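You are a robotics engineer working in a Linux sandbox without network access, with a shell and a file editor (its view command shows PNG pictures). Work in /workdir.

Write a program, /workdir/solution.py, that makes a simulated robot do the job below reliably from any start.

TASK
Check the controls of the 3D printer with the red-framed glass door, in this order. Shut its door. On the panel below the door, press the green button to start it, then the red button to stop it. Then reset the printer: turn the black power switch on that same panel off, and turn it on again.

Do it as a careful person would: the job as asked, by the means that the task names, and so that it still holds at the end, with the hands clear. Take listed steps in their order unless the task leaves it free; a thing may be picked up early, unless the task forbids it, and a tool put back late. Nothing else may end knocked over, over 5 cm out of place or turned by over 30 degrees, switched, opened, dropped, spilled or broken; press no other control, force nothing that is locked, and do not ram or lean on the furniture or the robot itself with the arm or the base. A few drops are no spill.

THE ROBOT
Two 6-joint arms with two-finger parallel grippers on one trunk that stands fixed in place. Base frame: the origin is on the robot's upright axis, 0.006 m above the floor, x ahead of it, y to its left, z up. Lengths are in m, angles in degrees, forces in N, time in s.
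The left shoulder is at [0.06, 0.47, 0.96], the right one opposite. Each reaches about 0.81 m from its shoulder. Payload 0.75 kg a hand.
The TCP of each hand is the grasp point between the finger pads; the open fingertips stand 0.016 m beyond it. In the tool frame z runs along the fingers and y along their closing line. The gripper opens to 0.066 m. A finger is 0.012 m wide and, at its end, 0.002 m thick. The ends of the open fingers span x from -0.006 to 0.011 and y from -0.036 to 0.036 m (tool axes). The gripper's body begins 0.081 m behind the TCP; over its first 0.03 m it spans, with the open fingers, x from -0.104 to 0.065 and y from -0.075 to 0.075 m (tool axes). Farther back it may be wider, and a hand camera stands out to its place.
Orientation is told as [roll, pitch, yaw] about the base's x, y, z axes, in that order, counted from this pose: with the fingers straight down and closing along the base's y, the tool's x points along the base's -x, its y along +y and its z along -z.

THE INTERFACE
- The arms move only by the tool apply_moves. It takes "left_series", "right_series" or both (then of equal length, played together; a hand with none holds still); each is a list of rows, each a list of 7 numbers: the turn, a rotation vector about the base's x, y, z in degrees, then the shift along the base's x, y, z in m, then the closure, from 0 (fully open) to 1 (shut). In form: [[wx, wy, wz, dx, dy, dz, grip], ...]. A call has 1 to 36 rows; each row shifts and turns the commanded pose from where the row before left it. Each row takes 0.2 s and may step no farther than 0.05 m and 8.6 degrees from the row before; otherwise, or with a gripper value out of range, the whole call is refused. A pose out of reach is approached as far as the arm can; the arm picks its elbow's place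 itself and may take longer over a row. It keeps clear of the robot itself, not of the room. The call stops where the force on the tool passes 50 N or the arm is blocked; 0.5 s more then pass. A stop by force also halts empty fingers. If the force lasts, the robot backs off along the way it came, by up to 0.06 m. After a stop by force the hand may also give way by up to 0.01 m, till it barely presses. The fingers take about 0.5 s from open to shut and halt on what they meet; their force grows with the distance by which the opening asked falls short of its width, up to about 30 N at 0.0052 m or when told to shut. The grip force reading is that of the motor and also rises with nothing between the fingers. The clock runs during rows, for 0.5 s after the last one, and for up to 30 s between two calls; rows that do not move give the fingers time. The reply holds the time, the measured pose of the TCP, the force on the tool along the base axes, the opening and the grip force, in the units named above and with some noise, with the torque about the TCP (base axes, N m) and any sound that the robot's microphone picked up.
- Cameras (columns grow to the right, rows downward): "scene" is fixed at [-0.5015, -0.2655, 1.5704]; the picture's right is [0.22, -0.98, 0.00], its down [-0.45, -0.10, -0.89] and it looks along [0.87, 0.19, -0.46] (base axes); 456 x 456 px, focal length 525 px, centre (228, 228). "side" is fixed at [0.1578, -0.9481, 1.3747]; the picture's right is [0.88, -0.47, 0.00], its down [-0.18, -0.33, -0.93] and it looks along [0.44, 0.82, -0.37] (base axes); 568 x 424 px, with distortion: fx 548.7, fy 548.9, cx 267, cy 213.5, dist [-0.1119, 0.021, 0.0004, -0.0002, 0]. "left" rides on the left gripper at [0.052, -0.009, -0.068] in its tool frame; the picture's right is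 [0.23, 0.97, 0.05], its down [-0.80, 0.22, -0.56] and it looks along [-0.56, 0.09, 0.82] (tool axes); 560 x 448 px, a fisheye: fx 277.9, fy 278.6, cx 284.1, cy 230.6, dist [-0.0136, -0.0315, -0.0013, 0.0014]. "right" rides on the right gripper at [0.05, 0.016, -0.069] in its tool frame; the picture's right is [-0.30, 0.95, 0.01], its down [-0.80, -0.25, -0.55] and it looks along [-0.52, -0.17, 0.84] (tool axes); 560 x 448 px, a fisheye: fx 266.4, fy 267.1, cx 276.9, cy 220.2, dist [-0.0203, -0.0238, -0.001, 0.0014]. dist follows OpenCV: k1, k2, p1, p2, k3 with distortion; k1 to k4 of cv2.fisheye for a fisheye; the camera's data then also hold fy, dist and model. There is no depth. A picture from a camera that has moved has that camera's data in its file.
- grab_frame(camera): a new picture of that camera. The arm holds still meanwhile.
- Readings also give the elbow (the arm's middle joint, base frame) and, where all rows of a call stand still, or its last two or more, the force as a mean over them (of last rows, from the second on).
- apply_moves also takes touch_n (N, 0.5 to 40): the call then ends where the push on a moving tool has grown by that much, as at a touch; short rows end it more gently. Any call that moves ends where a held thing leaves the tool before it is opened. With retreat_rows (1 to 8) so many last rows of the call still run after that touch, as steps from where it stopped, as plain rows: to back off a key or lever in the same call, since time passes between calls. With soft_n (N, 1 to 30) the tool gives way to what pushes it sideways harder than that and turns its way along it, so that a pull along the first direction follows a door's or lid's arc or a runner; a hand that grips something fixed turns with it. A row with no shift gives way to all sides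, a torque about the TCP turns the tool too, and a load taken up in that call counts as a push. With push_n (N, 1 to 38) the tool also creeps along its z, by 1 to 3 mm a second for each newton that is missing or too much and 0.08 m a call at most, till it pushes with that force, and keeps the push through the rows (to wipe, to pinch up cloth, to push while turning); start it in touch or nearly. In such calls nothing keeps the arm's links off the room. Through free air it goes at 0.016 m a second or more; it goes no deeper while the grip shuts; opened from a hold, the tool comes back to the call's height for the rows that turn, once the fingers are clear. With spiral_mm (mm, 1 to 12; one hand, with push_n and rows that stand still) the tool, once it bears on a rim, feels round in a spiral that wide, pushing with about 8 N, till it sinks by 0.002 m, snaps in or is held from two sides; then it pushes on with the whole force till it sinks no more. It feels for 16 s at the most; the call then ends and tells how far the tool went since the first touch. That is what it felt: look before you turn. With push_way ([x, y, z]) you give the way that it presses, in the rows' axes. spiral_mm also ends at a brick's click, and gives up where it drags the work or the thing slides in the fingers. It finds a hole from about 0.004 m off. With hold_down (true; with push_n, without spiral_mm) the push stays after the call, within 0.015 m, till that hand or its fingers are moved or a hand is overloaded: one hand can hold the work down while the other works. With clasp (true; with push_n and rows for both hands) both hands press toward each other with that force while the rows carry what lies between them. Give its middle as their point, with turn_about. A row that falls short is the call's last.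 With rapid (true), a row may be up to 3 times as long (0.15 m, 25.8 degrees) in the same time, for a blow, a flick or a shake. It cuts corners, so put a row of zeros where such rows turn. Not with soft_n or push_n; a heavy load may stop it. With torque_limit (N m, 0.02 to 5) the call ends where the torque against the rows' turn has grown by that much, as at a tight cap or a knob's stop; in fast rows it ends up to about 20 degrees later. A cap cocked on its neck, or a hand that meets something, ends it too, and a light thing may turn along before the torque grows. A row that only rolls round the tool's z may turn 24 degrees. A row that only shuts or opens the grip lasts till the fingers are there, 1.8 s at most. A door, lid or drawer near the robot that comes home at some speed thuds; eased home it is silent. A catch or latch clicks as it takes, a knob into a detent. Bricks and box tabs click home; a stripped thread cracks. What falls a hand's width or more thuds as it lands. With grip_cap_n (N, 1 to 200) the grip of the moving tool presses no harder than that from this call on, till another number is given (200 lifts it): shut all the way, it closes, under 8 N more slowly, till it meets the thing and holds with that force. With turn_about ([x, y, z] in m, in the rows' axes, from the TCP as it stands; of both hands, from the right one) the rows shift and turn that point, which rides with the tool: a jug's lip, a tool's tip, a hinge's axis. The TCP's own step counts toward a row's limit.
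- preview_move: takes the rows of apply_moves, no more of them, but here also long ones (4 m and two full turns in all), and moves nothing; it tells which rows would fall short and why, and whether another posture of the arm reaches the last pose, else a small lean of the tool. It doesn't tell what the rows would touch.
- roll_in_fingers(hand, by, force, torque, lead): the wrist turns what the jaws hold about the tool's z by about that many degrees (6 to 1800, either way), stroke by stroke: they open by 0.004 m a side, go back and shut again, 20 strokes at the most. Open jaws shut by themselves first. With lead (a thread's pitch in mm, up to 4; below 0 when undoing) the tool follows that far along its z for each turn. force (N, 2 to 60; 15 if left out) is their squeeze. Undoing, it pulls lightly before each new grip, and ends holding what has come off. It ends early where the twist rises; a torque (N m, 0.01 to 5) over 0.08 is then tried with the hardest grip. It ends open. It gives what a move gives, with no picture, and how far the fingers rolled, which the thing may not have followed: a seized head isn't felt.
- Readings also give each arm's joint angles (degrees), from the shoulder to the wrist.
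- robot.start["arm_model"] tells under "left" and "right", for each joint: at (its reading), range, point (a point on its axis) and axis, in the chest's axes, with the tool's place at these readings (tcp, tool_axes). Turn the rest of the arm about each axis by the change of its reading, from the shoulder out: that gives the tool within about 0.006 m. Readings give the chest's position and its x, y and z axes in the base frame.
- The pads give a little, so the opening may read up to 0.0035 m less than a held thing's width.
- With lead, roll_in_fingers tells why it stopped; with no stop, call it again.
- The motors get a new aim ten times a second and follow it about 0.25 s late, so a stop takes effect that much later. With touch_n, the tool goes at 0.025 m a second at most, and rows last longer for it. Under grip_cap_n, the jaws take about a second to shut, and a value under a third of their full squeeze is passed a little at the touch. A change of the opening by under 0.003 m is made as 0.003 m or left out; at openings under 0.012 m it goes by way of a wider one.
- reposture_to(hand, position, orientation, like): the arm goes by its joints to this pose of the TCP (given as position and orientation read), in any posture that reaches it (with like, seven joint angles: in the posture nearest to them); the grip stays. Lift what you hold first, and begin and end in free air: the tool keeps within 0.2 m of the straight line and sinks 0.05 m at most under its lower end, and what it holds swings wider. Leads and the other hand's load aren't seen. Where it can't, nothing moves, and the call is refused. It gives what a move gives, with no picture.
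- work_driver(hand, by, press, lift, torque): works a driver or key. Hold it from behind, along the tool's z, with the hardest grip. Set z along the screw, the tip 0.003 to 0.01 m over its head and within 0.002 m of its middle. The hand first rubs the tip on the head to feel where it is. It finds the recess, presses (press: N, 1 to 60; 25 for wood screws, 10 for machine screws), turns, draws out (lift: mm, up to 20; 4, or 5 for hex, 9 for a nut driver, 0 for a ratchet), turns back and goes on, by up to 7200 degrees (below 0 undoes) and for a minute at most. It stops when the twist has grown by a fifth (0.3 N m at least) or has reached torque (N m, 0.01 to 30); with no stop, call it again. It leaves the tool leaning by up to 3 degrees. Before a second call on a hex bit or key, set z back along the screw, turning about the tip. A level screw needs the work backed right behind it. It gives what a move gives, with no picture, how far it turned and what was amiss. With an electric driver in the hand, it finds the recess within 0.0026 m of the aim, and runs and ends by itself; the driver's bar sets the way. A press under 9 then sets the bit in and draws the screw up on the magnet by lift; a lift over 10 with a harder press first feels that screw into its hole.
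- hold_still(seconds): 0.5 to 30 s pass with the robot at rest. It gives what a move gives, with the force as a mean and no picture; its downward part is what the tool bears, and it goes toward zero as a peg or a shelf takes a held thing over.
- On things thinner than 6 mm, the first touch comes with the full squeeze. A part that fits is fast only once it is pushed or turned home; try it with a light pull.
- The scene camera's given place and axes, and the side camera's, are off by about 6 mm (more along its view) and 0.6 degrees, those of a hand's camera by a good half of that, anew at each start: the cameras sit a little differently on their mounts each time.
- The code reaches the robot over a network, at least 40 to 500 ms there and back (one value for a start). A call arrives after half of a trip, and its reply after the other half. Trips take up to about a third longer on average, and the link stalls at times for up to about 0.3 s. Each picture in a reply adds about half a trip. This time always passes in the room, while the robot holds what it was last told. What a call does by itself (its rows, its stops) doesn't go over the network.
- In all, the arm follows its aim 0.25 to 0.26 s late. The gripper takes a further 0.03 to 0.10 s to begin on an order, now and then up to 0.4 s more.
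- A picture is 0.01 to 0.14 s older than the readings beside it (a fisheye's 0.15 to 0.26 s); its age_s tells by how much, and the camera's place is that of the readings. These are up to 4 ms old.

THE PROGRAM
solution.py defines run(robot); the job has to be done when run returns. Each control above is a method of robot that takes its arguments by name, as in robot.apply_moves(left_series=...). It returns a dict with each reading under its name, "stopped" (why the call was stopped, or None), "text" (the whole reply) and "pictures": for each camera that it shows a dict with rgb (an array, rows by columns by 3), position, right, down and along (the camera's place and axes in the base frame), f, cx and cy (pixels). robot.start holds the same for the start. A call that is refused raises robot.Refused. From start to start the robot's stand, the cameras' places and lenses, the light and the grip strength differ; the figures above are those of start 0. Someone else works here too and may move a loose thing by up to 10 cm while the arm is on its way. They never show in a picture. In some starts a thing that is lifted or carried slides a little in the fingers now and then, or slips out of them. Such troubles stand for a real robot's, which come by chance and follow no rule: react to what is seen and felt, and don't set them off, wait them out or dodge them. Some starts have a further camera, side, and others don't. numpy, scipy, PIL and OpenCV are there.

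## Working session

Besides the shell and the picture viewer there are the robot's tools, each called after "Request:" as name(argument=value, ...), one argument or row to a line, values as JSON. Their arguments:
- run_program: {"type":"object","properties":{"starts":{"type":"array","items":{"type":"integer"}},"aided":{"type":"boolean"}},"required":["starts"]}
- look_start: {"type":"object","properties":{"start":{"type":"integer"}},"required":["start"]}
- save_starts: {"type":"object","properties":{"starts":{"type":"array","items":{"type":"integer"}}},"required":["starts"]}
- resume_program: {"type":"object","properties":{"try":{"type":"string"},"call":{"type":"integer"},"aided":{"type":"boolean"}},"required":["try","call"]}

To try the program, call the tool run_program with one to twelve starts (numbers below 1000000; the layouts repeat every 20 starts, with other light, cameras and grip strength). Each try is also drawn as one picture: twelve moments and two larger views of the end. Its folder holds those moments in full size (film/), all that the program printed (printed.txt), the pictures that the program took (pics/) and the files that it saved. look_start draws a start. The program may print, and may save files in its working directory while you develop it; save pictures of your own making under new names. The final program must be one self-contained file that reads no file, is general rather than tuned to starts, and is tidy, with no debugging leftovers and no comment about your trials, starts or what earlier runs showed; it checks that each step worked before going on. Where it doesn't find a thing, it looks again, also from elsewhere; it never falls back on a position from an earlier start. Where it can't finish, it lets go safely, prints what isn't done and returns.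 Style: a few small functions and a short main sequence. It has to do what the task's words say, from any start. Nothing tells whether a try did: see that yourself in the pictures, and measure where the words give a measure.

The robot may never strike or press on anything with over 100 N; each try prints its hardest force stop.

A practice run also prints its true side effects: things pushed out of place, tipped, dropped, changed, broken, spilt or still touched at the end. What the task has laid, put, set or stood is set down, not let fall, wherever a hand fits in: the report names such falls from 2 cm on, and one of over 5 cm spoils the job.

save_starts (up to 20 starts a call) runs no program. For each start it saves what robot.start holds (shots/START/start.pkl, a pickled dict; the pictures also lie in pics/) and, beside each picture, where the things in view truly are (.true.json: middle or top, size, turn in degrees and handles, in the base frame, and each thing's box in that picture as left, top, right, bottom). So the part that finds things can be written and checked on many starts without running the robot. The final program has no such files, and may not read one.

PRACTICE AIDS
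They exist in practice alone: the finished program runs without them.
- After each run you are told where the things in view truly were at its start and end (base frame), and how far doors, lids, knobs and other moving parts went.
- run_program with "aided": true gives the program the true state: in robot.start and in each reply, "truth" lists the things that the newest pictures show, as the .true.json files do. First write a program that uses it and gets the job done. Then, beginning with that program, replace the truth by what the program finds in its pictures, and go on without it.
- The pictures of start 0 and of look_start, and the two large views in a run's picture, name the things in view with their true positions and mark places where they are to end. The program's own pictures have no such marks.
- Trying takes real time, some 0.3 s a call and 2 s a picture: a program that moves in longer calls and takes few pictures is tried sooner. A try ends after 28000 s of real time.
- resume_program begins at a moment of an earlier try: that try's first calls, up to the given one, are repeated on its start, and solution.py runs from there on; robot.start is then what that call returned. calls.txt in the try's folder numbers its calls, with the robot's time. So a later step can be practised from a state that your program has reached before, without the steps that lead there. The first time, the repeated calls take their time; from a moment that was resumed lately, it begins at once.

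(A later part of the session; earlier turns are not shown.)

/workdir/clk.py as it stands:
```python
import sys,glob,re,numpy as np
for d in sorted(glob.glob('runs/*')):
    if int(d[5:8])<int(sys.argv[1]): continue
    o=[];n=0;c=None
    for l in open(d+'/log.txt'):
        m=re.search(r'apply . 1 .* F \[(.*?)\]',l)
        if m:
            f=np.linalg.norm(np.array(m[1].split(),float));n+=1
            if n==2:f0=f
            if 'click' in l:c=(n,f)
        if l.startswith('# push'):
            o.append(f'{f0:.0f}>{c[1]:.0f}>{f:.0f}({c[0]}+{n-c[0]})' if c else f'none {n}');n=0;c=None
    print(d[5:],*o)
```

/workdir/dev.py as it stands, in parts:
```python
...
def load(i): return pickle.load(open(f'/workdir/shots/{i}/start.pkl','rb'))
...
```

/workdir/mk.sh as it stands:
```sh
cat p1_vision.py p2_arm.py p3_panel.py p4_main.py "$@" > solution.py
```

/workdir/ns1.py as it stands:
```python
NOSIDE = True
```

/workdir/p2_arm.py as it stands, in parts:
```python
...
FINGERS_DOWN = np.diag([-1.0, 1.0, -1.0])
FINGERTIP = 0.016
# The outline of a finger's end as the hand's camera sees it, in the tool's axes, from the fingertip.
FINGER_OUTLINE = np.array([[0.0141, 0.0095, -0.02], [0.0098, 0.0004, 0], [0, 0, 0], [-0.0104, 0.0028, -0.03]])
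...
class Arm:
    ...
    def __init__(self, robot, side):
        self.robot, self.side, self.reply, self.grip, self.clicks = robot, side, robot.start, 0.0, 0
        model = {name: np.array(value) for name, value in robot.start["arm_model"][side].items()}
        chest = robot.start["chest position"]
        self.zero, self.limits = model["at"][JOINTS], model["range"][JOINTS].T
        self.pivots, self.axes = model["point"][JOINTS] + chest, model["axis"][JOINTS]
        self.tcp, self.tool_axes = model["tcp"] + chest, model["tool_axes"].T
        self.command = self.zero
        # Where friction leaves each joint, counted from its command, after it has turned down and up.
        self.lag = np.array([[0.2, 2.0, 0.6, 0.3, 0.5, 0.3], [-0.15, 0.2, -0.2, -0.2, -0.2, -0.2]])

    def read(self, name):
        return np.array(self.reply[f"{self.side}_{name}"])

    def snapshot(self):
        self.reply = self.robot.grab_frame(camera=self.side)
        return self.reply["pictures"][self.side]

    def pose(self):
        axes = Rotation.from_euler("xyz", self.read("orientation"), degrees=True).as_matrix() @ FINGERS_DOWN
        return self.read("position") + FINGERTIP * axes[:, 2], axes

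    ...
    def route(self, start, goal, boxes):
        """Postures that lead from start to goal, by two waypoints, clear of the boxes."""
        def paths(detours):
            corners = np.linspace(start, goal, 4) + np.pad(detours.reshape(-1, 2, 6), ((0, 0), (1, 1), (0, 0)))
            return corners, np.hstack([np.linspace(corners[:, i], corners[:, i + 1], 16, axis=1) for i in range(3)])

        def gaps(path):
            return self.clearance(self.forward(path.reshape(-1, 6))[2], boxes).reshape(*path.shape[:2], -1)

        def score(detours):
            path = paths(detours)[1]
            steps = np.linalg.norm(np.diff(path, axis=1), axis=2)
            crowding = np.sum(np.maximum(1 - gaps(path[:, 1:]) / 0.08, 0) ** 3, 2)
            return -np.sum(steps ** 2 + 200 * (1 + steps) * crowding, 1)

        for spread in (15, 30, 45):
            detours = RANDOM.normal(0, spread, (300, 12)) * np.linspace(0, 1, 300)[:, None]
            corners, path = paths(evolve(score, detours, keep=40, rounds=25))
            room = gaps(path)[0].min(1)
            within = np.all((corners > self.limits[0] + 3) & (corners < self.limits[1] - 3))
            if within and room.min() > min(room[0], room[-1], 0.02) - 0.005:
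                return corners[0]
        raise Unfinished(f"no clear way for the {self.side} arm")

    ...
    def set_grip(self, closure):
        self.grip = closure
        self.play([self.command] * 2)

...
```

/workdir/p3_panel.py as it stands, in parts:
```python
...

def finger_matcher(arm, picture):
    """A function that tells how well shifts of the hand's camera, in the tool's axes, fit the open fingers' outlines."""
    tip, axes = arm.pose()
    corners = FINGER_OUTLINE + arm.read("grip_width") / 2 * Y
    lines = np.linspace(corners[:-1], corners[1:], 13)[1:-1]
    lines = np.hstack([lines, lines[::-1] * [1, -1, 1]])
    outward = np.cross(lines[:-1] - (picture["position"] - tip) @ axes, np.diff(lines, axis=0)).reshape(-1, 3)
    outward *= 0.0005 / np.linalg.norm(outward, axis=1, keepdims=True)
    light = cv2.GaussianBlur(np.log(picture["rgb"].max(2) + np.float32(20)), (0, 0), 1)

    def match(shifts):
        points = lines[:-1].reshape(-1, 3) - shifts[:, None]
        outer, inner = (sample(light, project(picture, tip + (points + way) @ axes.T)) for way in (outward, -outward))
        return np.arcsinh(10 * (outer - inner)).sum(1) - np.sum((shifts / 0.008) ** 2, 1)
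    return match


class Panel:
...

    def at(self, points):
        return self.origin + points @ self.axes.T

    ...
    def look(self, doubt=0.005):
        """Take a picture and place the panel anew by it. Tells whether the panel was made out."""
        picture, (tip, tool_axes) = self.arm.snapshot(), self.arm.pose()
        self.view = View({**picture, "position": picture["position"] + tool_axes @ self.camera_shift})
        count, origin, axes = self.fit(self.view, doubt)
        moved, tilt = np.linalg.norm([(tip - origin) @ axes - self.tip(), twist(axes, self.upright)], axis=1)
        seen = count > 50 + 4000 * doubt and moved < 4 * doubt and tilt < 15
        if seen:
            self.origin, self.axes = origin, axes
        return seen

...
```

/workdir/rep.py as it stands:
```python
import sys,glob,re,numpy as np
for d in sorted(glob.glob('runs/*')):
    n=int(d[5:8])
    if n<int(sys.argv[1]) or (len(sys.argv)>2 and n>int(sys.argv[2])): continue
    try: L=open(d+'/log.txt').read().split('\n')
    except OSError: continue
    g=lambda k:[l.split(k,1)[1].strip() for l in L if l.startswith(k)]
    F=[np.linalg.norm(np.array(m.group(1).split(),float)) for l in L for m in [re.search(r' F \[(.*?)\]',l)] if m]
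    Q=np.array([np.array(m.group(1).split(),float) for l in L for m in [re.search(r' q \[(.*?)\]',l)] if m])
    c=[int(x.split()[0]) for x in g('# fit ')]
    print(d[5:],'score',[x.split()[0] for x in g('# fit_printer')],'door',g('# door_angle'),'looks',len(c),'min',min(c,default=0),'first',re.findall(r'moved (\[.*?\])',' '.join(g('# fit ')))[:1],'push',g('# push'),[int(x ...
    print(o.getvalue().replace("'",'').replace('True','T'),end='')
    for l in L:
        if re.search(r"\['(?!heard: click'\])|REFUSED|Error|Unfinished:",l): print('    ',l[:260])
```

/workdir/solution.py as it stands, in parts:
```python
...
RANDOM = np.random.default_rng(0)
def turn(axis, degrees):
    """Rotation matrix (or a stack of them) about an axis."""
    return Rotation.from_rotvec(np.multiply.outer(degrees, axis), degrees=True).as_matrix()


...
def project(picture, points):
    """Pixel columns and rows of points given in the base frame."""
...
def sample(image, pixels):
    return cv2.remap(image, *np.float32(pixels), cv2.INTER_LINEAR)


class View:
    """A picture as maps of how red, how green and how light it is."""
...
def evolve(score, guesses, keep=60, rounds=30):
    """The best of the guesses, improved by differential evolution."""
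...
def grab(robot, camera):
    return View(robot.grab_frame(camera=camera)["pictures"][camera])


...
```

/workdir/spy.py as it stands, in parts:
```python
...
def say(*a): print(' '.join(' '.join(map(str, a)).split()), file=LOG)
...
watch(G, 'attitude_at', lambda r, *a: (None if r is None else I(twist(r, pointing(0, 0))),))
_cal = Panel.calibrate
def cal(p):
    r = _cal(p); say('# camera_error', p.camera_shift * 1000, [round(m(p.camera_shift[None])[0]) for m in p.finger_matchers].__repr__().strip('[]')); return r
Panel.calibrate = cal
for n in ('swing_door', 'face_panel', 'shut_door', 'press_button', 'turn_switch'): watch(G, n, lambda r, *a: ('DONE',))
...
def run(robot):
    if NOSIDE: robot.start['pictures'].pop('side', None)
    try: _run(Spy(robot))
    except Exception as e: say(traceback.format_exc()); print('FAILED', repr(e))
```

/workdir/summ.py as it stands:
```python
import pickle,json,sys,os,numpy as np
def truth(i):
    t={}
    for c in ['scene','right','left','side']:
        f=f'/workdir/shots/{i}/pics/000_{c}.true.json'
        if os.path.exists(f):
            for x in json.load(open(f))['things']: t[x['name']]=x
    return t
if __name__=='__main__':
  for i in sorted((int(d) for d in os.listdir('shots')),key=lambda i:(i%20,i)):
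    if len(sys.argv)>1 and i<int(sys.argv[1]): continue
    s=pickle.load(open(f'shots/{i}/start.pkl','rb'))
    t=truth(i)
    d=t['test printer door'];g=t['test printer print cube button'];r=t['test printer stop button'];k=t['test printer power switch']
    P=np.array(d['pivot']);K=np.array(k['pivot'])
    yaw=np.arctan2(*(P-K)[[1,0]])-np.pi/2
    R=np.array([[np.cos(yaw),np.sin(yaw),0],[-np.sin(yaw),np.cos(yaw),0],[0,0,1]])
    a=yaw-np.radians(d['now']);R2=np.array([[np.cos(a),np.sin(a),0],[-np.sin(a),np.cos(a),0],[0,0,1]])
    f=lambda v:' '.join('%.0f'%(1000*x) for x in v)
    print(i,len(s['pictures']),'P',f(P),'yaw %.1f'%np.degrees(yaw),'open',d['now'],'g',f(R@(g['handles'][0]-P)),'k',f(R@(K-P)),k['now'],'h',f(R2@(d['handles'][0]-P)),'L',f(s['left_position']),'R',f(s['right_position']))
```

```bash
cd /workdir && python3 - <<'E'
s=open('p3_panel.py').read()
a=s.index('def finger_matcher'); b=s.index('    def at(self')
s=s[:a]+'''def fit_fingers(arm, images):
    """(How well it fits, shift in the tool's axes) of the hand's camera, by the open fingers' outlines in images."""
    picture, (tip, axes) = arm.robot.start["pictures"][arm.side], arm.start_pose
    lines = np.linspace(FINGER_OUTLINE[:-1], FINGER_OUTLINE[1:], 13)[1:-1] + FULL_OPENING / 2 * Y
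    lines = np.hstack([lines, lines[::-1] * [1, -1, 1]])
    outward = np.cross(lines[:-1] - (picture["position"] - tip) @ axes, np.diff(lines, axis=0)).reshape(-1, 3)
    outward *= 0.0005 / np.linalg.norm(outward, axis=1, keepdims=True)
    lights = [cv2.GaussianBlur(np.log(image.max(2) + np.float32(20)), (0, 0), 1) for image in images]

    def score(shifts):
        points = lines[:-1].reshape(-1, 3) - shifts[:, None]
        outer, inner = (project(picture, tip + (points + way) @ axes.T) for way in (outward, -outward))
        contrast = sum(np.arcsinh(10 * (sample(light, outer) - sample(light, inner))) for light in lights)
        return contrast.sum(1) - np.sum((shifts / 0.006) ** 2, 1)

    shift = evolve(score, RANDOM.normal(0, 0.006, (20000, 3)))
    return score(shift[None])[0], shift


class Panel:
    """The printer's front as a hand's camera sees it, so that the errors of that hand's readings cancel."""

    def __init__(self, arm, printer):
        self.arm, self.printer, self.upright = arm, printer, turn(Z, printer.yaw)
        self.origin, self.axes = printer.hinge, self.upright
        self.finger_images = [arm.robot.start["pictures"][arm.side]["rgb"]]
        self.camera_shift, self.view, self.faced = np.zeros(3), None, False

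    def calibrate(self):
        """Find where the hand's camera truly sits. Tells whether the fingers were made out."""
        self.arm.set_grip(0)
        self.finger_images.append(grab(self.arm.robot, self.arm.side).picture["rgb"])
        self.arm.set_grip(1)
        score, self.camera_shift = fit_fingers(self.arm, self.finger_images)
        return score > 200

'''+s[b:]
s=s.replace('''        picture, (tip, tool_axes) = self.arm.snapshot(), self.arm.pose()
        self.view = View({**picture, "position": picture["position"] + tool_axes @ self.camera_shift})
''','''        tip, tool_axes = self.arm.pose()
        self.view = grab(self.arm.robot, self.arm.side)
        self.view.picture["position"] = self.view.picture["position"] + tool_axes @ self.camera_shift
''')
open('p3_panel.py','w').write(s)
s=open('p2_arm.py').read()
a=s.index('    def snapshot'); b=s.index('    def pose')
s=s[:a]+s[b:]
s=s.replace("        self.command = self.zero\n","        self.command, self.start_pose = self.zero, self.pose()\n")
s=s.replace("FINGERTIP = 0.016\n","FINGERTIP, FULL_OPENING = 0.016, 0.066\n")
open('p2_arm.py','w').write(s)
s=open('spy.py').read()
s=s.replace("say(traceback.format_exc())","say('Traceback', traceback.format_exc()[-300:])")
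open('spy.py','w').write(s)
E
sh mk.sh spy.py ns1.py; python3 -c "import solution"; python3 -m pyflakes solution.py 2>&1 | head; sed -n 17,45p runs/013_start20/log.txt | cut -c1-120
```

```text
python3.13: No module named pyflakes
# door_angle 62.2
14 repos l 0 t 48 p [ 280.8 -107.7 1297.1] q [69 24 34 0 53 -1] F [ 8 -20 12] M [-40 -9 -4] w 0.0
15 repos l 0 t 49 p [ 233.3 38.2 1455.5] q [68 3 37 0 59 -2] F [ 4 -14 21] M [-34 -19 11] w 0.0
16 repos l 0 t 50 p [ 166.1 216.9 1552.6] q [ 69 -18 39 -2 66 -3] F [-1 -6 20] M [-39 -18 8] w 0.0
17 repos l 0 t 51 p [ 266.8 210.5 1444.1] q [ 51 -18 54 1 72 -2] F [ 1 -2 9] M [-36 -19 -11] w 0.0
18 repos l 0 t 52 p [ 351.3 263.7 1325.6] q [ 35 -16 67 1 80 -1] F [ 0 -1 7] M [-23 -37 3] w 0.0
19 repos l 0 t 53 p [ 362.6 372.2 1253.7] q [ 18 -22 81 1 85 -1] F [ 9 -4 12] M [-14 -21 -10] w 0.0
20 repos l 0 t 55 p [ 323.1 468.5 1192.6] q [ 0 -29 95 0 90 0] F [ 9 -1 10] M [ -5 -41 -7] w 0.0
# plan_swing left [63]
# plan_swing right [5]
21 repos r 0 t 58 p [ 365.7 -406.4 1275.1] q [ 14 -25 81 -3 82 16] F [ -7 -4 -12] M [ 3 34 8] w 0.0
22 repos r 0 t 59 p [ 371.3 -331.4 1379.8] q [ 27 -20 66 -6 73 33] F [ -6 -6 -15] M [-10 37 6] w 0.0
23 repos r 0 t 60 p [ 332.1 -223.6 1375. ] q [ 48 -18 67 -12 68 44] F [ 0 -2 6] M [-19 32 2] w 0.0
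24 repos r 0 t 62 p [ 250.2 -126.1 1365.4] q [ 69 -16 69 -18 63 55] F [1 0 8] M [-29 27 2] w 0.0
25 repos r 0 t 63 p [ 129.7 -57.9 1355.2] q [ 90 -14 71 -24 58 65] F [1 0 6] M [-34 16 -3] w 0.0
26 repos r 0 t 64 p [ 213.7 -81.2 1241. ] q [ 85 -8 78 -38 74 74] F [0 0 6] M [15 6 19] w 0.0
27 repos r 0 t 65 p [ 279.8 -151.8 1173.7] q [ 80 -3 87 -53 91 83] F [0 2 5] M [15 10 25] w 0.0
28 apply r 36 t 73 p [ 418.5 -360.7 1167.4] q [ 29 -26 111 -32 48 39] F [-7 0 -5] M [ -6 34 -13] w 0.0
29 apply r 26 t 79 p [ 632.1 -433.8 1164.8] q [ 5 10 74 -6 41 7] F [-18 3 -9] M [-11 -9 4] w 0.0
30 apply r 8 t 81 p [ 592. -430.5 1159.5] q [ 7 2 84 -10 39 12] F [18 3 9] M [ 13 -24 12] w 0.0
31 pic scene
# door_angle 11.1
32 repos r 0 t 84 p [ 480.7 -346.1 1252.3] q [ 18 -15 87 -6 49 11] F [13 4 9] M [ 0 -32 -5] w 0.0
33 repos r 0 t 85 p [ 330.9 -314.6 1325.1] q [ 31 -34 90 -2 59 10] F [ 8 4 10] M [ 5 -19 -5] w 0.0
34 repos r 0 t 86 p [ 414.2 -400.4 1169.8] q [ 14 -18 94 -5 72 8] F [0 1 4] M [ 20 -20 4] w 0.0
35 repos r 0 t 87 p [ 323.5 -469.2 1190.2] q [ 0 -29 95 0 90 0] F [10 1 9] M [ -9 -26 -6] w 0.0
# swing_door DONE
# attitude_at [ 0 18 -1]
36 repos r 0 t 90 p [ 380.5 -463.2 1149.8] q [ 3 -25 102 -3 73 0] F [ 0 -1 6] M [ 9 27 2] w 0.0
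```

Request:
run_program(
  starts=[17],
)

```text
start 17: the program ran to its end; ended at 92 s after 42 calls; force stops 0; side effects: none; picture: runs/014_start17/film.png
truly, at the start (base frame, m): test printer door middle [0.399, 0.235, 1.099], turned to 89.2 degrees (shut 0.0, open 110.0); test printer print cube button middle [0.604, 0.015, 0.872], slid to -0.0 (shut 0.0, open 0.004); test printer stop button middle [0.602, -0.052, 0.872], slid to -0.0 (shut 0.0, open 0.004); test printer power switch middle [0.591, -0.12, 0.872], turned to 90.0 degrees (shut 0.0, open 90.0)
truly, at the end (base frame, m): test printer door middle [0.591, 0.02, 1.099], turned to 6.8 degrees (shut 0.0, open 110.0); test printer print cube button middle [0.604, 0.015, 0.872], slid to -0.0 (shut 0.0, open 0.004); test printer stop button middle [0.602, -0.052, 0.872], slid to -0.0 (shut 0.0, open 0.004); test printer power switch middle [0.591, -0.12, 0.872], turned to 90.0 degrees (shut 0.0, open 90.0); build plate middle [0.803, 0.015, 0.968], turned 88.0 degrees
truly, parts that move: test printer door turns from 0 (shut) to 110 (open) degrees: 89.2 at the start, 6.8 to 89.2 on the way, 6.8 at the end; test printer print cube button slides from 0 (shut) to 4 (open) mm: -0 at the start, -0 to -0 on the way, -0 at the end; test printer stop button slides from 0 (shut) to 4 (open) mm: -0 at the start, -0 to -0 on the way, -0 at the end; test printer power switch turns from 0 (shut) to 90 (open) degrees: 90 at the start, 90 to 90 on the way, 90 at the end; test printer print head slides from 0 (shut) to 260 (open) mm: 0 at the start, 0 to 0 on the way, 0 at the end
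FAILED AttributeError("'Panel' object has no attribute 'finger_matchers'")
```

View /workdir/runs/013_start20/film.png

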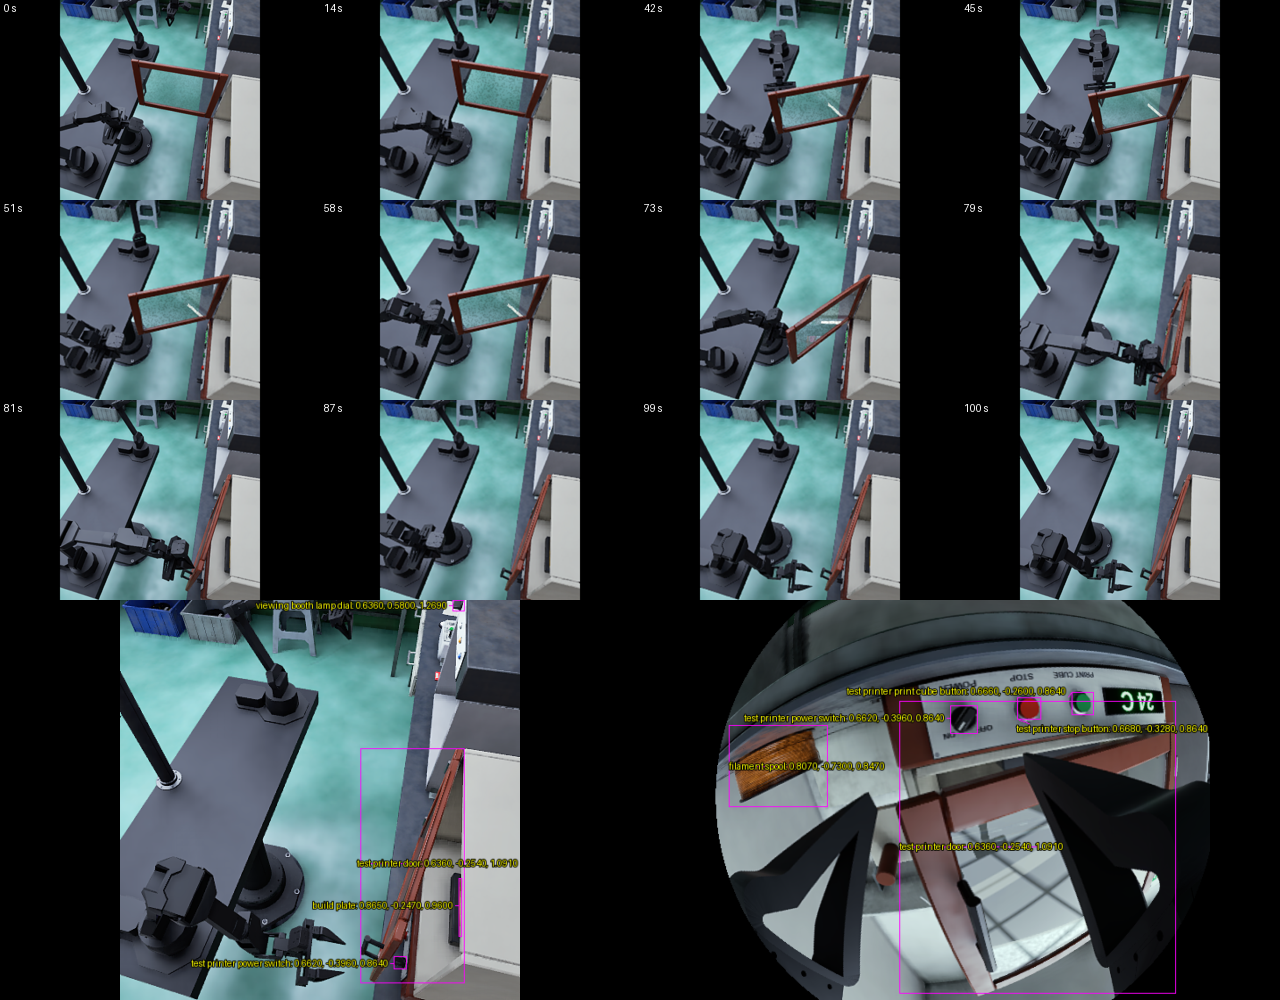

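```bash
cd /workdir && python3 - <<'E'
s=open('spy.py').read()
a=s.index('_cal = Panel');b=s.index('Panel.calibrate = cal')+len('Panel.calibrate = cal')
s=s[:a]+"""_ff = fit_fingers
def fit_fingers(*a):
    r = _ff(*a); say('# camera_error', r[1] * 1000, round(r[0])); return r"""+s[b:]
open('spy.py','w').write(s)
E
sed -i 's/keep=40, rounds=25/keep=40, rounds=60/' p2_arm.py; sh mk.sh spy.py ns1.py; python3 -c "import solution"; python3 t_route.py "[0,9,15]"
```

```text
0 r 152/152/181 r64 L1.1 | l 148/61/61 r71 L1.0 | l 53/53/181 r35 L1.1 | r 106/48/48 r64 L1.3 | r 55/55/181 r64 L1.0 | r 181/68/68 r48 L1.1 | r 79/72/181 r48 L1.0 17s
9 r -14/-14/151 r42 L1.9 | r 151/16/16 r42 L1.4 | r 52/40/40 r44 L1.5 | r 40/40/67 r0 L1.2 | r 76/76/77 r0 L1.2 12s
15 r -17/-17/120 r55 L1.9 | r 120/46/46 r57 L1.2 | r 54/54/152 r64 L1.1 | r 152/66/67 r58 L1.0 | r 79/79/182 r58 L1.0 12s
```

Request:
run_program(
  starts=[17],
)

```text
start 17: the program ran to its end; ended at 237 s after 157 calls; force stops 0; side effects: none; picture: runs/015_start17/film.png
truly, at the start (base frame, m): test printer door middle [0.399, 0.235, 1.099], turned to 89.2 degrees (shut 0.0, open 110.0); test printer print cube button middle [0.604, 0.015, 0.872], slid to -0.0 (shut 0.0, open 0.004); test printer stop button middle [0.602, -0.052, 0.872], slid to -0.0 (shut 0.0, open 0.004); test printer power switch middle [0.591, -0.12, 0.872], turned to 90.0 degrees (shut 0.0, open 90.0)
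truly, at the end (base frame, m): test printer door middle [0.618, 0.019, 1.099], turned to -0.0 degrees (shut 0.0, open 110.0); test printer print cube button middle [0.604, 0.015, 0.872], slid to -0.0 (shut 0.0, open 0.004); test printer stop button middle [0.602, -0.052, 0.872], slid to -0.0 (shut 0.0, open 0.004); test printer power switch middle [0.591, -0.12, 0.872], turned to 90.0 degrees (shut 0.0, open 90.0)
truly, parts that move: test printer door turns from 0 (shut) to 110 (open) degrees: 89.2 at the start, 0 to 89.2 on the way, -0 at the end; test printer print cube button slides from 0 (shut) to 4 (open) mm: -0 at the start, -0 to 4 on the way, -0 at the end; test printer stop button slides from 0 (shut) to 4 (open) mm: -0 at the start, -0 to 4 on the way, -0 at the end; test printer power switch turns from 0 (shut) to 90 (open) degrees: 90 at the start, -0 to 90 on the way, 90 at the end; test printer print head slides from 0 (shut) to 260 (open) mm: 0 at the start, 0 to 0 on the way, 0 at the end
```

```bash
cd /workdir && python3 rep.py 15; python3 clk.py 15; grep -h "^# camera_error" runs/015*/log.txt | cut -c15- | tr '\n' ' '
```

```text
015_start17 score [117, 142] door [14.7, 6.9] looks 14 min 127 first [[-5.9 15.6 6.4]] push [T [ 0 1 -2], T [-1 1 0], T [ 0 -3 -1]] [] sw [48, -42, -42, 48] Fmax 48 elb 120.0
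015_start17 24>27>32(13+6) 28>38>48(12+3) 20>35>47(12+4)
 [ 8.8 3. -5. ] 272 
```

Request:
run_program(
  starts=[20,21,24,27,28,29,31,36,38,35],
)

```text
start 20: the program ran to its end; ended at 247 s after 150 calls; force stops 0; side effects: none; picture: runs/016_start20/film.png
truly, at the start (base frame, m): test printer door middle [0.447, -0.051, 1.091], turned to 90.1 degrees (shut 0.0, open 110.0); test printer print cube button middle [0.666, -0.26, 0.864], slid to -0.0 (shut 0.0, open 0.004); test printer stop button middle [0.668, -0.328, 0.864], slid to -0.0 (shut 0.0, open 0.004); test printer power switch middle [0.662, -0.396, 0.864], turned to 90.0 degrees (shut 0.0, open 90.0); viewing booth lamp dial middle [0.636, 0.58, 1.269], turned to 0.0 degrees (shut 0.0, open 150.0)
truly, at the end (base frame, m): test printer door middle [0.679, -0.256, 1.091], turned to 0.0 degrees (shut 0.0, open 110.0); test printer print cube button middle [0.666, -0.26, 0.864], slid to -0.0 (shut 0.0, open 0.004); test printer stop button middle [0.668, -0.328, 0.864], slid to -0.0 (shut 0.0, open 0.004); test printer power switch middle [0.662, -0.396, 0.864], turned to 90.0 degrees (shut 0.0, open 90.0); viewing booth lamp dial middle [0.636, 0.58, 1.269], turned to 0.0 degrees (shut 0.0, open 150.0)
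truly, parts that move: test printer door turns from 0 (shut) to 110 (open) degrees: 90.1 at the start, 0 to 90.1 on the way, 0 at the end; test printer print cube button slides from 0 (shut) to 4 (open) mm: -0 at the start, -0 to 4 on the way, -0 at the end; test printer stop button slides from 0 (shut) to 4 (open) mm: -0 at the start, -0 to 4 on the way, -0 at the end; test printer power switch turns from 0 (shut) to 90 (open) degrees: 90 at the start, -0 to 90 on the way, 90 at the end; viewing booth lamp dial turns from 0 (shut) to 150 (open) degrees: 0 at the start, 0 to 0 on the way, 0 at the end; test printer print head slides from 0 (shut) to 260 (open) mm: 0 at the start, 0 to 0 on the way, 0 at the end

start 21: the program ran to its end; ended at 266 s after 150 calls; force stops 0; side effects: none; picture: runs/016_start21/film.png
truly, at the start (base frame, m): test printer door middle [0.313, 0.151, 1.093], turned to 91.2 degrees (shut 0.0, open 110.0); test printer print cube button middle [0.524, -0.072, 0.865], slid to -0.0 (shut 0.0, open 0.004); test printer stop button middle [0.523, -0.139, 0.865], slid to -0.0 (shut 0.0, open 0.004); test printer power switch middle [0.514, -0.207, 0.865], turned to 90.0 degrees (shut 0.0, open 90.0)
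truly, at the end (base frame, m): test printer door middle [0.537, -0.068, 1.093], turned to -0.0 degrees (shut 0.0, open 110.0); test printer print cube button middle [0.524, -0.072, 0.865], slid to -0.0 (shut 0.0, open 0.004); test printer stop button middle [0.523, -0.139, 0.865], slid to -0.0 (shut 0.0, open 0.004); test printer power switch middle [0.514, -0.207, 0.865], turned to 90.0 degrees (shut 0.0, open 90.0)
truly, parts that move: test printer door turns from 0 (shut) to 110 (open) degrees: 91.2 at the start, -0 to 91.2 on the way, -0 at the end; test printer print cube button slides from 0 (shut) to 4 (open) mm: -0 at the start, -0 to 4 on the way, -0 at the end; test printer stop button slides from 0 (shut) to 4 (open) mm: -0 at the start, -0 to 4 on the way, -0 at the end; test printer power switch turns from 0 (shut) to 90 (open) degrees: 90 at the start, -0 to 90 on the way, 90 at the end; viewing booth lamp dial turns from 0 (shut) to 150 (open) degrees: 0 at the start, 0 to 0 on the way, 0 at the end; test printer print head slides from 0 (shut) to 260 (open) mm: 0 at the start, 0 to 0 on the way, 0 at the end

start 24: the program ran to its end; ended at 257 s after 141 calls; force stops 0; side effects: none; picture: runs/016_start24/film.png
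truly, at the start (base frame, m): test printer door middle [0.544, -0.353, 1.105], turned to 63.3 degrees (shut 0.0, open 110.0); test printer print cube button middle [0.571, -0.572, 0.877], slid to -0.0 (shut 0.0, open 0.004); test printer stop button middle [0.519, -0.615, 0.877], slid to -0.0 (shut 0.0, open 0.004); test printer power switch middle [0.461, -0.651, 0.877], turned to 90.0 degrees (shut 0.0, open 90.0)
truly, at the end (base frame, m): test printer door middle [0.583, -0.579, 1.105], turned to -0.0 degrees (shut 0.0, open 110.0); test printer print cube button middle [0.571, -0.572, 0.877], slid to -0.0 (shut 0.0, open 0.004); test printer stop button middle [0.519, -0.615, 0.877], slid to -0.0 (shut 0.0, open 0.004); test printer power switch middle [0.461, -0.651, 0.877], turned to 90.0 degrees (shut 0.0, open 90.0)
truly, parts that move: test printer door turns from 0 (shut) to 110 (open) degrees: 63.3 at the start, -0 to 63.3 on the way, -0 at the end; test printer print cube button slides from 0 (shut) to 4 (open) mm: -0 at the start, -0 to 4 on the way, -0 at the end; test printer stop button slides from 0 (shut) to 4 (open) mm: -0 at the start, -0 to 4 on the way, -0 at the end; test printer power switch turns from 0 (shut) to 90 (open) degrees: 90 at the start, -0 to 90 on the way, 90 at the end; test printer print head slides from 0 (shut) to 260 (open) mm: 0 at the start, 0 to 0 on the way, 0 at the end

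start 27: the program ran to its end; ended at 274 s after 151 calls; force stops 0; side effects: none; picture: runs/016_start27/film.png
truly, at the start (base frame, m): test printer door middle [0.438, 0.139, 1.09], turned to 66.8 degrees (shut 0.0, open 110.0); test printer print cube button middle [0.631, 0.011, 0.862], slid to -0.0 (shut 0.0, open 0.004); test printer stop button middle [0.632, -0.057, 0.862], slid to -0.0 (shut 0.0, open 0.004); test printer power switch middle [0.623, -0.125, 0.862], turned to 90.0 degrees (shut 0.0, open 90.0)
truly, at the end (base frame, m): test printer door middle [0.644, 0.015, 1.09], turned to -0.0 degrees (shut 0.0, open 110.0); test printer print cube button middle [0.631, 0.011, 0.862], slid to -0.0 (shut 0.0, open 0.004); test printer stop button middle [0.632, -0.057, 0.862], slid to -0.0 (shut 0.0, open 0.004); test printer power switch middle [0.623, -0.125, 0.862], turned to 90.0 degrees (shut 0.0, open 90.0)
truly, parts that move: test printer door turns from 0 (shut) to 110 (open) degrees: 66.8 at the start, 0 to 66.8 on the way, -0 at the end; test printer print cube button slides from 0 (shut) to 4 (open) mm: -0 at the start, -0 to 4 on the way, -0 at the end; test printer stop button slides from 0 (shut) to 4 (open) mm: -0 at the start, -0 to 4 on the way, -0 at the end; test printer power switch turns from 0 (shut) to 90 (open) degrees: 90 at the start, -0 to 90 on the way, 90 at the end; test printer print head slides from 0 (shut) to 260 (open) mm: 0 at the start, 0 to 0 on the way, 0 at the end

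start 28: the program ran to its end; ended at 347 s after 185 calls; force stops 0; side effects: none; picture: runs/016_start28/film.png
truly, at the start (base frame, m): test printer door middle [0.431, 0.314, 1.095], turned to 108.1 degrees (shut 0.0, open 110.0); test printer print cube button middle [0.659, 0.049, 0.868], slid to -0.0 (shut 0.0, open 0.004); test printer stop button middle [0.665, -0.018, 0.868], slid to -0.0 (shut 0.0, open 0.004); test printer power switch middle [0.662, -0.087, 0.868], turned to 90.0 degrees (shut 0.0, open 90.0)
truly, at the end (base frame, m): test printer door middle [0.672, 0.054, 1.095], turned to 0.0 degrees (shut 0.0, open 110.0); test printer print cube button middle [0.659, 0.049, 0.868], slid to -0.0 (shut 0.0, open 0.004); test printer stop button middle [0.665, -0.018, 0.868], slid to -0.0 (shut 0.0, open 0.004); test printer power switch middle [0.662, -0.087, 0.868], turned to 90.0 degrees (shut 0.0, open 90.0)
truly, parts that move: test printer door turns from 0 (shut) to 110 (open) degrees: 108.1 at the start, 0 to 108.1 on the way, 0 at the end; test printer print cube button slides from 0 (shut) to 4 (open) mm: -0 at the start, -0 to 4 on the way, -0 at the end; test printer stop button slides from 0 (shut) to 4 (open) mm: -0 at the start, -0 to 4 on the way, -0 at the end; test printer power switch turns from 0 (shut) to 90 (open) degrees: 90 at the start, -0 to 90 on the way, 90 at the end; test printer print head slides from 0 (shut) to 260 (open) mm: 0 at the start, 0 to 0 on the way, 0 at the end

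start 29: the program ran to its end; ended at 288 s after 143 calls; force stops 0; side effects: none; picture: runs/016_start29/film.png
truly, at the start (base frame, m): test printer door middle [0.475, -0.299, 1.101], turned to 60.3 degrees (shut 0.0, open 110.0); test printer print cube button middle [0.503, -0.508, 0.874], slid to -0.0 (shut 0.0, open 0.004); test printer stop button middle [0.45, -0.55, 0.874], slid to -0.0 (shut 0.0, open 0.004); test printer power switch middle [0.391, -0.585, 0.874], turned to 90.0 degrees (shut 0.0, open 90.0)
truly, at the end (base frame, m): test printer door middle [0.514, -0.515, 1.101], turned to -0.0 degrees (shut 0.0, open 110.0); test printer print cube button middle [0.503, -0.508, 0.874], slid to -0.0 (shut 0.0, open 0.004); test printer stop button middle [0.45, -0.55, 0.874], slid to -0.0 (shut 0.0, open 0.004); test printer power switch middle [0.391, -0.585, 0.874], turned to 90.0 degrees (shut 0.0, open 90.0); build plate middle [0.632, -0.659, 0.97], turned 38.0 degrees; test printer print head middle [0.738, -0.568, 1.101], slid to 0.0 (shut 0.0, open 0.26)
truly, parts that move: test printer door turns from 0 (shut) to 110 (open) degrees: 60.3 at the start, -0 to 60.3 on the way, -0 at the end; test printer print cube button slides from 0 (shut) to 4 (open) mm: -0 at the start, -0 to 4 on the way, -0 at the end; test printer stop button slides from 0 (shut) to 4 (open) mm: -0 at the start, -0 to 4 on the way, -0 at the end; test printer power switch turns from 0 (shut) to 90 (open) degrees: 90 at the start, -0 to 90 on the way, 90 at the end; test printer print head slides from 0 (shut) to 260 (open) mm: 0 at the start, 0 to 0 on the way, 0 at the end

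start 31: the program ran to its end; ended at 267 s after 142 calls; force stops 0; side effects: none; picture: runs/016_start31/film.png
truly, at the start (base frame, m): test printer door middle [0.392, 0.202, 1.095], turned to 67.0 degrees (shut 0.0, open 110.0); test printer print cube button middle [0.576, 0.059, 0.868], slid to -0.0 (shut 0.0, open 0.004); test printer stop button middle [0.572, -0.008, 0.868], slid to -0.0 (shut 0.0, open 0.004); test printer power switch middle [0.559, -0.075, 0.868], turned to 90.0 degrees (shut 0.0, open 90.0)
truly, at the end (base frame, m): test printer door middle [0.59, 0.063, 1.095], turned to 0.0 degrees (shut 0.0, open 110.0); test printer print cube button middle [0.576, 0.059, 0.868], slid to -0.0 (shut 0.0, open 0.004); test printer stop button middle [0.572, -0.008, 0.868], slid to -0.0 (shut 0.0, open 0.004); test printer power switch middle [0.559, -0.075, 0.868], turned to 90.0 degrees (shut 0.0, open 90.0); filament spool middle [0.603, -0.488, 0.851], turned 87.0 degrees
truly, parts that move: test printer door turns from 0 (shut) to 110 (open) degrees: 67 at the start, 0 to 67 on the way, 0 at the end; test printer print cube button slides from 0 (shut) to 4 (open) mm: -0 at the start, -0 to 4 on the way, -0 at the end; test printer stop button slides from 0 (shut) to 4 (open) mm: -0 at the start, -0 to 4 on the way, -0 at the end; test printer power switch turns from 0 (shut) to 90 (open) degrees: 90 at the start, -0 to 90 on the way, 90 at the end; test printer print head slides from 0 (shut) to 260 (open) mm: 0 at the start, 0 to 0 on the way, 0 at the end

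start 36: the program ran to its end; ended at 216 s after 141 calls; force stops 0; side effects: none; picture: runs/016_start36/film.png
truly, at the start (base frame, m): test printer door middle [0.495, -0.173, 1.098], turned to 54.4 degrees (shut 0.0, open 110.0); test printer print cube button middle [0.57, -0.348, 0.871], slid to -0.0 (shut 0.0, open 0.004); test printer stop button middle [0.528, -0.401, 0.871], slid to -0.0 (shut 0.0, open 0.004); test printer power switch middle [0.478, -0.448, 0.871], turned to 90.0 degrees (shut 0.0, open 90.0)
truly, at the end (base frame, m): test printer door middle [0.583, -0.353, 1.098], turned to 0.0 degrees (shut 0.0, open 110.0); test printer print cube button middle [0.57, -0.348, 0.871], slid to -0.0 (shut 0.0, open 0.004); test printer stop button middle [0.528, -0.401, 0.871], slid to -0.0 (shut 0.0, open 0.004); test printer power switch middle [0.478, -0.448, 0.871], turned to 90.0 degrees (shut 0.0, open 90.0)
truly, parts that move: test printer door turns from 0 (shut) to 110 (open) degrees: 54.4 at the start, 0 to 54.4 on the way, 0 at the end; test printer print cube button slides from 0 (shut) to 4 (open) mm: -0 at the start, -0 to 4 on the way, -0 at the end; test printer stop button slides from 0 (shut) to 4 (open) mm: -0 at the start, -0 to 4 on the way, -0 at the end; test printer power switch turns from 0 (shut) to 90 (open) degrees: 90 at the start, -0 to 90 on the way, 90 at the end; test printer print head slides from 0 (shut) to 260 (open) mm: 0 at the start, 0 to 0 on the way, 0 at the end

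start 38: the program ran to its end; ended at 94 s after 30 calls; force stops 1, the hardest at 50 N; side effects: none; picture: runs/016_start38/film.png
truly, at the start (base frame, m): test printer door middle [0.383, 0.213, 1.102], turned to 84.1 degrees (shut 0.0, open 110.0); test printer print cube button middle [0.585, 0.011, 0.875], slid to -0.0 (shut 0.0, open 0.004); test printer stop button middle [0.582, -0.057, 0.875], slid to -0.0 (shut 0.0, open 0.004); test printer power switch middle [0.57, -0.124, 0.875], turned to 90.0 degrees (shut 0.0, open 90.0)
truly, at the end (base frame, m): test printer door middle [0.579, 0.015, 1.102], turned to 5.0 degrees (shut 0.0, open 110.0); test printer print cube button middle [0.585, 0.011, 0.875], slid to -0.0 (shut 0.0, open 0.004); test printer stop button middle [0.582, -0.057, 0.875], slid to -0.0 (shut 0.0, open 0.004); test printer power switch middle [0.57, -0.124, 0.875], turned to 90.0 degrees (shut 0.0, open 90.0); build plate middle [0.784, 0.009, 0.971], turned 87.0 degrees; test printer print head middle [0.785, 0.149, 1.102], slid to 0.0 (shut 0.0, open 0.26)
truly, parts that move: test printer door turns from 0 (shut) to 110 (open) degrees: 84.1 at the start, 5 to 84.1 on the way, 5 at the end; test printer print cube button slides from 0 (shut) to 4 (open) mm: -0 at the start, -0 to -0 on the way, -0 at the end; test printer stop button slides from 0 (shut) to 4 (open) mm: -0 at the start, -0 to -0 on the way, -0 at the end; test printer power switch turns from 0 (shut) to 90 (open) degrees: 90 at the start, 90 to 90 on the way, 90 at the end; test printer print head slides from 0 (shut) to 260 (open) mm: 0 at the start, 0 to 0 on the way, 0 at the end
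Not done: shut the door, press the green button, press the red button, turn the switch off, turn the switch on, draw the hand back. Reason: it found no way there; nothing moved.

start 35: the program ran to its end; ended at 223 s after 137 calls; force stops 0; side effects: none; picture: runs/016_start35/film.png
truly, at the start (base frame, m): test printer door middle [0.556, -0.348, 1.1], turned to 59.4 degrees (shut 0.0, open 110.0); test printer print cube button middle [0.607, -0.549, 0.873], slid to -0.0 (shut 0.0, open 0.004); test printer stop button middle [0.559, -0.596, 0.873], slid to -0.0 (shut 0.0, open 0.004); test printer power switch middle [0.505, -0.638, 0.873], turned to 90.0 degrees (shut 0.0, open 90.0)
truly, at the end (base frame, m): test printer door middle [0.619, -0.555, 1.1], turned to -0.0 degrees (shut 0.0, open 110.0); test printer print cube button middle [0.607, -0.549, 0.873], slid to -0.0 (shut 0.0, open 0.004); test printer stop button middle [0.559, -0.596, 0.873], slid to -0.0 (shut 0.0, open 0.004); test printer power switch middle [0.505, -0.638, 0.873], turned to 90.0 degrees (shut 0.0, open 90.0)
truly, parts that move: test printer door turns from 0 (shut) to 110 (open) degrees: 59.4 at the start, -0 to 59.4 on the way, -0 at the end; test printer print cube button slides from 0 (shut) to 4 (open) mm: -0 at the start, -0 to 4 on the way, -0 at the end; test printer stop button slides from 0 (shut) to 4 (open) mm: -0 at the start, -0 to 4 on the way, -0 at the end; test printer power switch turns from 0 (shut) to 90 (open) degrees: 90 at the start, -0 to 90 on the way, 90 at the end; test printer print head slides from 0 (shut) to 260 (open) mm: 0 at the start, 0 to 0 on the way, 0 at the end
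```

```bash
cd /workdir && python3 rep.py 16; python3 clk.py 16; grep -h "^# camera_error" runs/016*/log.txt | cut -c15- | tr '\n' ' '
```

```text
016_start20 score [135, 194] door [60.9, 10.8] looks 14 min 128 first [[ 2.6 -10.2 17.4]] push [T [-2 -1 -1], T [ 1 -1 0], T [ 0 0 -1]] [] sw [48, -42, -42, 48] Fmax 40 elb 141.0
016_start21 score [129, 172] door [23.6, 6.9] looks 14 min 137 first [[ 0.7 -20.1 8.4]] push [T [ 4 -1 3], T [0 2 0], T [0 1 0]] [] sw [42, -42, -42, 42] Fmax 31 elb 141.0
016_start24 score [111, 175] door [6.0] looks 13 min 102 first [[ 9.4 -4.7 -14.1]] push [T [ 5 -1 -1], T [0 2 2], T [ 0 0 -1]] [] sw [45, -45, -45, 45] Fmax 28 elb 158.0
016_start27 score [115, 144] door [18.6, 2.6] looks 13 min 129 first [[18.7 9. -1.4]] push [T [ 3 1 -2], T [ 0 4 -3], T [0 3 0]] [] sw [48, -42, -42, 45] Fmax 35 elb 109.0
016_start28 score [121, 155] door [20.3, 5.1] looks 13 min 148 first [[ 9.6 -9.1 -5.3]] push [T [ 1 -1 -3], T [ 0 -3 -1], T [0 3 0]] [] sw [45, -42, -42, 45] Fmax 45 elb 118.0
016_start29 score [149, 214] door [6.6] looks 13 min 99 first [[-17.8 33.4 3.5]] push [T [ 0 1 -1], T [ 0 -1 -1], T [ 0 -3 -1]] [] sw [45, -42, -42, 42] Fmax 23 elb 163.0
016_start31 score [119, 141] door [4.0] looks 14 min 95 first [[-0.2 13.2 -0.1]] push [T [ 1 0 -2], T [ 0 3 -2], T [ 1 0 -4]] [] sw [45, -45, -45, 45] Fmax 38 elb 120.0
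016_start35 score [124, 188] door [7.7] looks 12 min 102 first [[-11.2 21.4 -6.6]] push [T [0 1 1], T [ 0 2 -4], T [0 0 1]] [] sw [45, -42, -42, 45] Fmax 36 elb 154.0
016_start36 score [137, 208] door [5.8] looks 13 min 101 first [[-6.8 13.2 17.2]] push [T [1 0 0], T [-1 -1 0], T [-2 -2 -1]] [] sw [45, -42, -42, 45] Fmax 27 elb 146.0
016_start38 score [144, 173] door [17.3, 4.4] looks 0 min 0 first [] push [] [] sw [] Fmax 35 elb 118.0
     14 repos l 0 t 64 p [ 440. -116.1 1177. ] q [ 60 38 34 -13 42 12] F [-16 28 -14] M [-23 -21 -1] w 0.0 ['stopped (left hand): the force on the tool passed its limit at 50 N (the readings are from after the stop); the commanded pose is now the measured one']
     RETRY Unfinished: Unfinished('stopped (left hand): the force on the tool passed its limit at 50 N (the readings are from after the stop); the commanded pose is now the measured one')
     30 reposture_to REFUSED it found no way there; nothing moved
     RETRY Unfinished: Refused('it found no way there; nothing moved')
016_start20 15>14>16(11+5) 17>26>40(12+3) 14>26>34(11+2)
016_start21 16>19>26(14+6) 20>20>25(10+2) 17>20>27(11+1)
016_start24 11>20>28(18+5) 13>15>24(10+4) 12>16>23(10+3)
016_start27 16>17>23(14+5) 25>28>34(13+2) 21>25>31(11+3)
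016_start28 22>19>23(13+4) 28>33>42(11+3) 26>31>45(11+2)
016_start29 15>14>23(14+5) 10>12>16(10+3) 11>12>21(12+4)
016_start31 22>31>36(16+5) 29>31>38(9+5) 26>28>37(10+4)
016_start35 14>14>20(12+4) 13>28>36(15+3) 14>21>28(11+3)
016_start36 17>21>24(14+6) 15>18>26(11+4) 14>12>18(10+2)
016_start38
 [ 0.4 -0.3 2.3] 276  [ 4.4 -2.3 -5.2] 281  [ 0.1 -4.2 0.8] 300  [ 3.5 -1.9 -6.4] 276  [-1.6 3.1 5.4] 280  [1.4 2.2 1.7] 261  [-1.5 3.1 5.3] 428  [ 0.6 -4. -1.4] 318  [ 1.7 -0.9 -5.2] 284  [-0.8 -5.2 0.2] 267  [0.2 1.1 1.6] 250 
```

```bash
cd /workdir && sed -n '9,50p' runs/016_start38/log.txt | cut -c1-120
```

```text
# plan_swing left [14]
7 repos l 0 t 39 p [ 355.9 375. 1135.4] q [ 12 -18 97 9 86 -9] F [2 0 8] M [22 35 1] w 0.0
8 repos l 0 t 41 p [ 367. 330.6 1186.7] q [ 16 -26 100 16 67 -22] F [10 -2 10] M [25 31 -4] w 0.0
9 repos l 0 t 42 p [ 212.8 276.5 1185.9] q [ 34 -49 118 24 63 -29] F [ 7 -2 11] M [36 25 -6] w 0.0
10 apply l 36 t 50 p [ 299.3 -18.3 1178.7] q [65 4 78 -4 43 5] F [ -8 16 -11] M [-31 -10 -8] w 0.0
11 apply l 34 t 58 p [ 493.8 -129.7 1172.9] q [ 56 44 32 -14 24 15] F [-13 32 -6] M [34 20 21] w 0.0
12 apply l 8 t 60 p [ 456.4 -122.2 1166.3] q [ 58 41 32 -12 39 13] F [-1 12 -6] M [-19 -30 6] w 0.0
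13 pic scene
# door_angle 17.3
14 repos l 0 t 64 p [ 440. -116.1 1177. ] q [ 60 38 34 -13 42 12] F [-16 28 -14] M [-23 -21 -1] w 0.0 ['stopped (left ha
RETRY Unfinished: Unfinished('stopped (left hand): the force on the tool passed its limit at 50 N (the readings are from
# plan_swing left [14]
# plan_swing right [5]
15 repos r 0 t 68 p [ 366. -415.2 1186.9] q [ 12 -23 92 -4 84 7] F [-7 -3 -9] M [ 0 42 6] w 0.0
16 repos r 0 t 69 p [ 397.7 -338.6 1186.1] q [ 25 -16 89 -8 76 15] F [-8 -4 -9] M [-8 37 0] w 0.0
17 repos r 0 t 71 p [ 385.6 -258.2 1222.7] q [ 39 -16 86 -13 68 21] F [ -8 -7 -10] M [-17 38 -3] w 0.0
18 repos r 0 t 72 p [ 345.8 -177.9 1264.7] q [ 53 -16 84 -18 60 27] F [ -4 -9 -10] M [-24 32 -5] w 0.0
19 repos r 0 t 73 p [ 397.5 -125. 1187.5] q [ 53 -4 86 -24 52 32] F [-1 2 8] M [-26 30 -14] w 0.0
20 apply r 14 t 77 p [ 533.7 -172.8 1178.8] q [ 37 8 73 -19 46 22] F [-14 -9 -8] M [-27 25 -16] w 0.0
21 apply r 8 t 79 p [ 471.2 -149.8 1170.3] q [ 45 2 82 -25 47 31] F [13 11 6] M [15 0 9] w 0.0
22 pic scene
# door_angle 4.4
23 repos r 0 t 83 p [ 400.1 -220.7 1313.1] q [ 43 -15 78 -17 56 21] F [ 0 1 -8] M [ 17 -32 2] w 0.0
24 repos r 0 t 84 p [ 422.8 -369.7 1192.5] q [ 20 -15 87 -9 74 10] F [8 4 7] M [ 3 -35 -2] w 0.0
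25 repos r 0 t 86 p [ 323.3 -469.4 1191.2] q [ 0 -29 95 0 90 0] F [9 1 8] M [ -5 -34 -6] w 0.0
# swing_door DONE
# attitude_at [ 1 17 1]
26 repos r 0 t 90 p [ 372.9 -393.5 1177.3] q [ 10 -26 99 6 72 -3] F [ 0 -1 7] M [-17 31 -2] w 0.0
27 repos r 0 t 91 p [ 398.3 -307.5 1166.4] q [ 20 -23 104 13 55 -6] F [1 0 7] M [-23 32 6] w 0.0
28 repos r 0 t 92 p [ 400.2 -225.3 1158.7] q [ 30 -19 108 19 38 -8] F [ 0 -1 7] M [-25 25 10] w 0.0
29 repos r 0 t 94 p [ 392.1 -151. 1166.6] q [ 40 -15 110 28 20 -14] F [ 2 -2 8] M [-28 18 19] w 0.0
30 reposture_to REFUSED it found no way there; nothing moved
RETRY Unfinished: Refused('it found no way there; nothing moved')
```

```bash
cd /workdir && python3 - <<'E'
import glob,re,numpy as np
R=[]
for f in glob.glob('runs/01*/log.txt'):
    for l in open(f):
        m=re.search(r'(apply|repos) (.) (\d+) .* q \[(.*?)\] F \[(.*?)\]',l)
        if m and m[3] not in('1','2'): R.append((float(m[4].split()[2]),np.linalg.norm(np.array(m[5].split(),float))))
R=np.array(R)
for a in range(30,80,5):
    k=(R[:,0]>=a)&(R[:,0]<a+5);print(a,k.sum(),np.round(np.percentile(R[k,1],[50,90,100])))
from dev import load
for i in range(20): s=load(i);print(i,np.round(s['left_position'],2),np.round(s['right_position'],2),end=' | ')
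E
```

```text
30 72 [21. 35. 38.]
35 26 [26. 34. 35.]
40 26 [30. 34. 34.]
45 23 [24. 29. 30.]
50 46 [25. 29. 33.]
55 35 [24. 30. 31.]
60 70 [23. 28. 31.]
65 76 [21. 25. 29.]
70 60 [18. 23. 27.]
75 98 [20. 25. 32.]
0 [0.3  0.47 1.16] [ 0.23 -0.35  1.2 ] | 1 [0.3  0.47 1.16] [ 0.29 -0.21  1.15] | 2 [0.3  0.47 1.16] [ 0.29 -0.2   1.18] | 3 [0.3  0.47 1.16] [ 0.29 -0.21  1.16] | 4 [0.3  0.47 1.16] [ 0.26 -0.38  1.16] | 5 [0.3  0.47 1.16] [ 0.28 -0.21  1.16] | 6 [0.3  0.47 1.16] [ 0.27 -0.23  1.15] | 7 [0.3  0.47 1.16] [ 0.28 -0.21  1.15] | 8 [0.26 0.65 1.15] [ 0.27 -0.1   1.15] | 9 [0.3  0.47 1.16] [ 0.27 -0.32  1.16] | 10 [0.3  0.47 1.16] [ 0.31 -0.28  1.15] | 11 [0.3  0.47 1.16] [ 0.27 -0.1   1.15] | 12 [0.3  0.47 1.16] [ 0.31 -0.28  1.15] | 13 [0.3  0.47 1.16] [ 0.25 -0.14  1.16] | 14 [0.3  0.47 1.16] [ 0.32 -0.49  1.16] | 15 [0.3  0.47 1.16] [ 0.29 -0.31  1.2 ] | 16 [0.3  0.47 1.19] [ 0.31 -0.44  1.2 ] | 17 [0.3  0.47 1.16] [ 0.26 -0.12  1.16] | 18 [0.3  0.47 1.16] [ 0.3  -0.19  1.16] | 19 [0.3  0.47 1.16] [ 0.31 -0.18  1.16] | 
```

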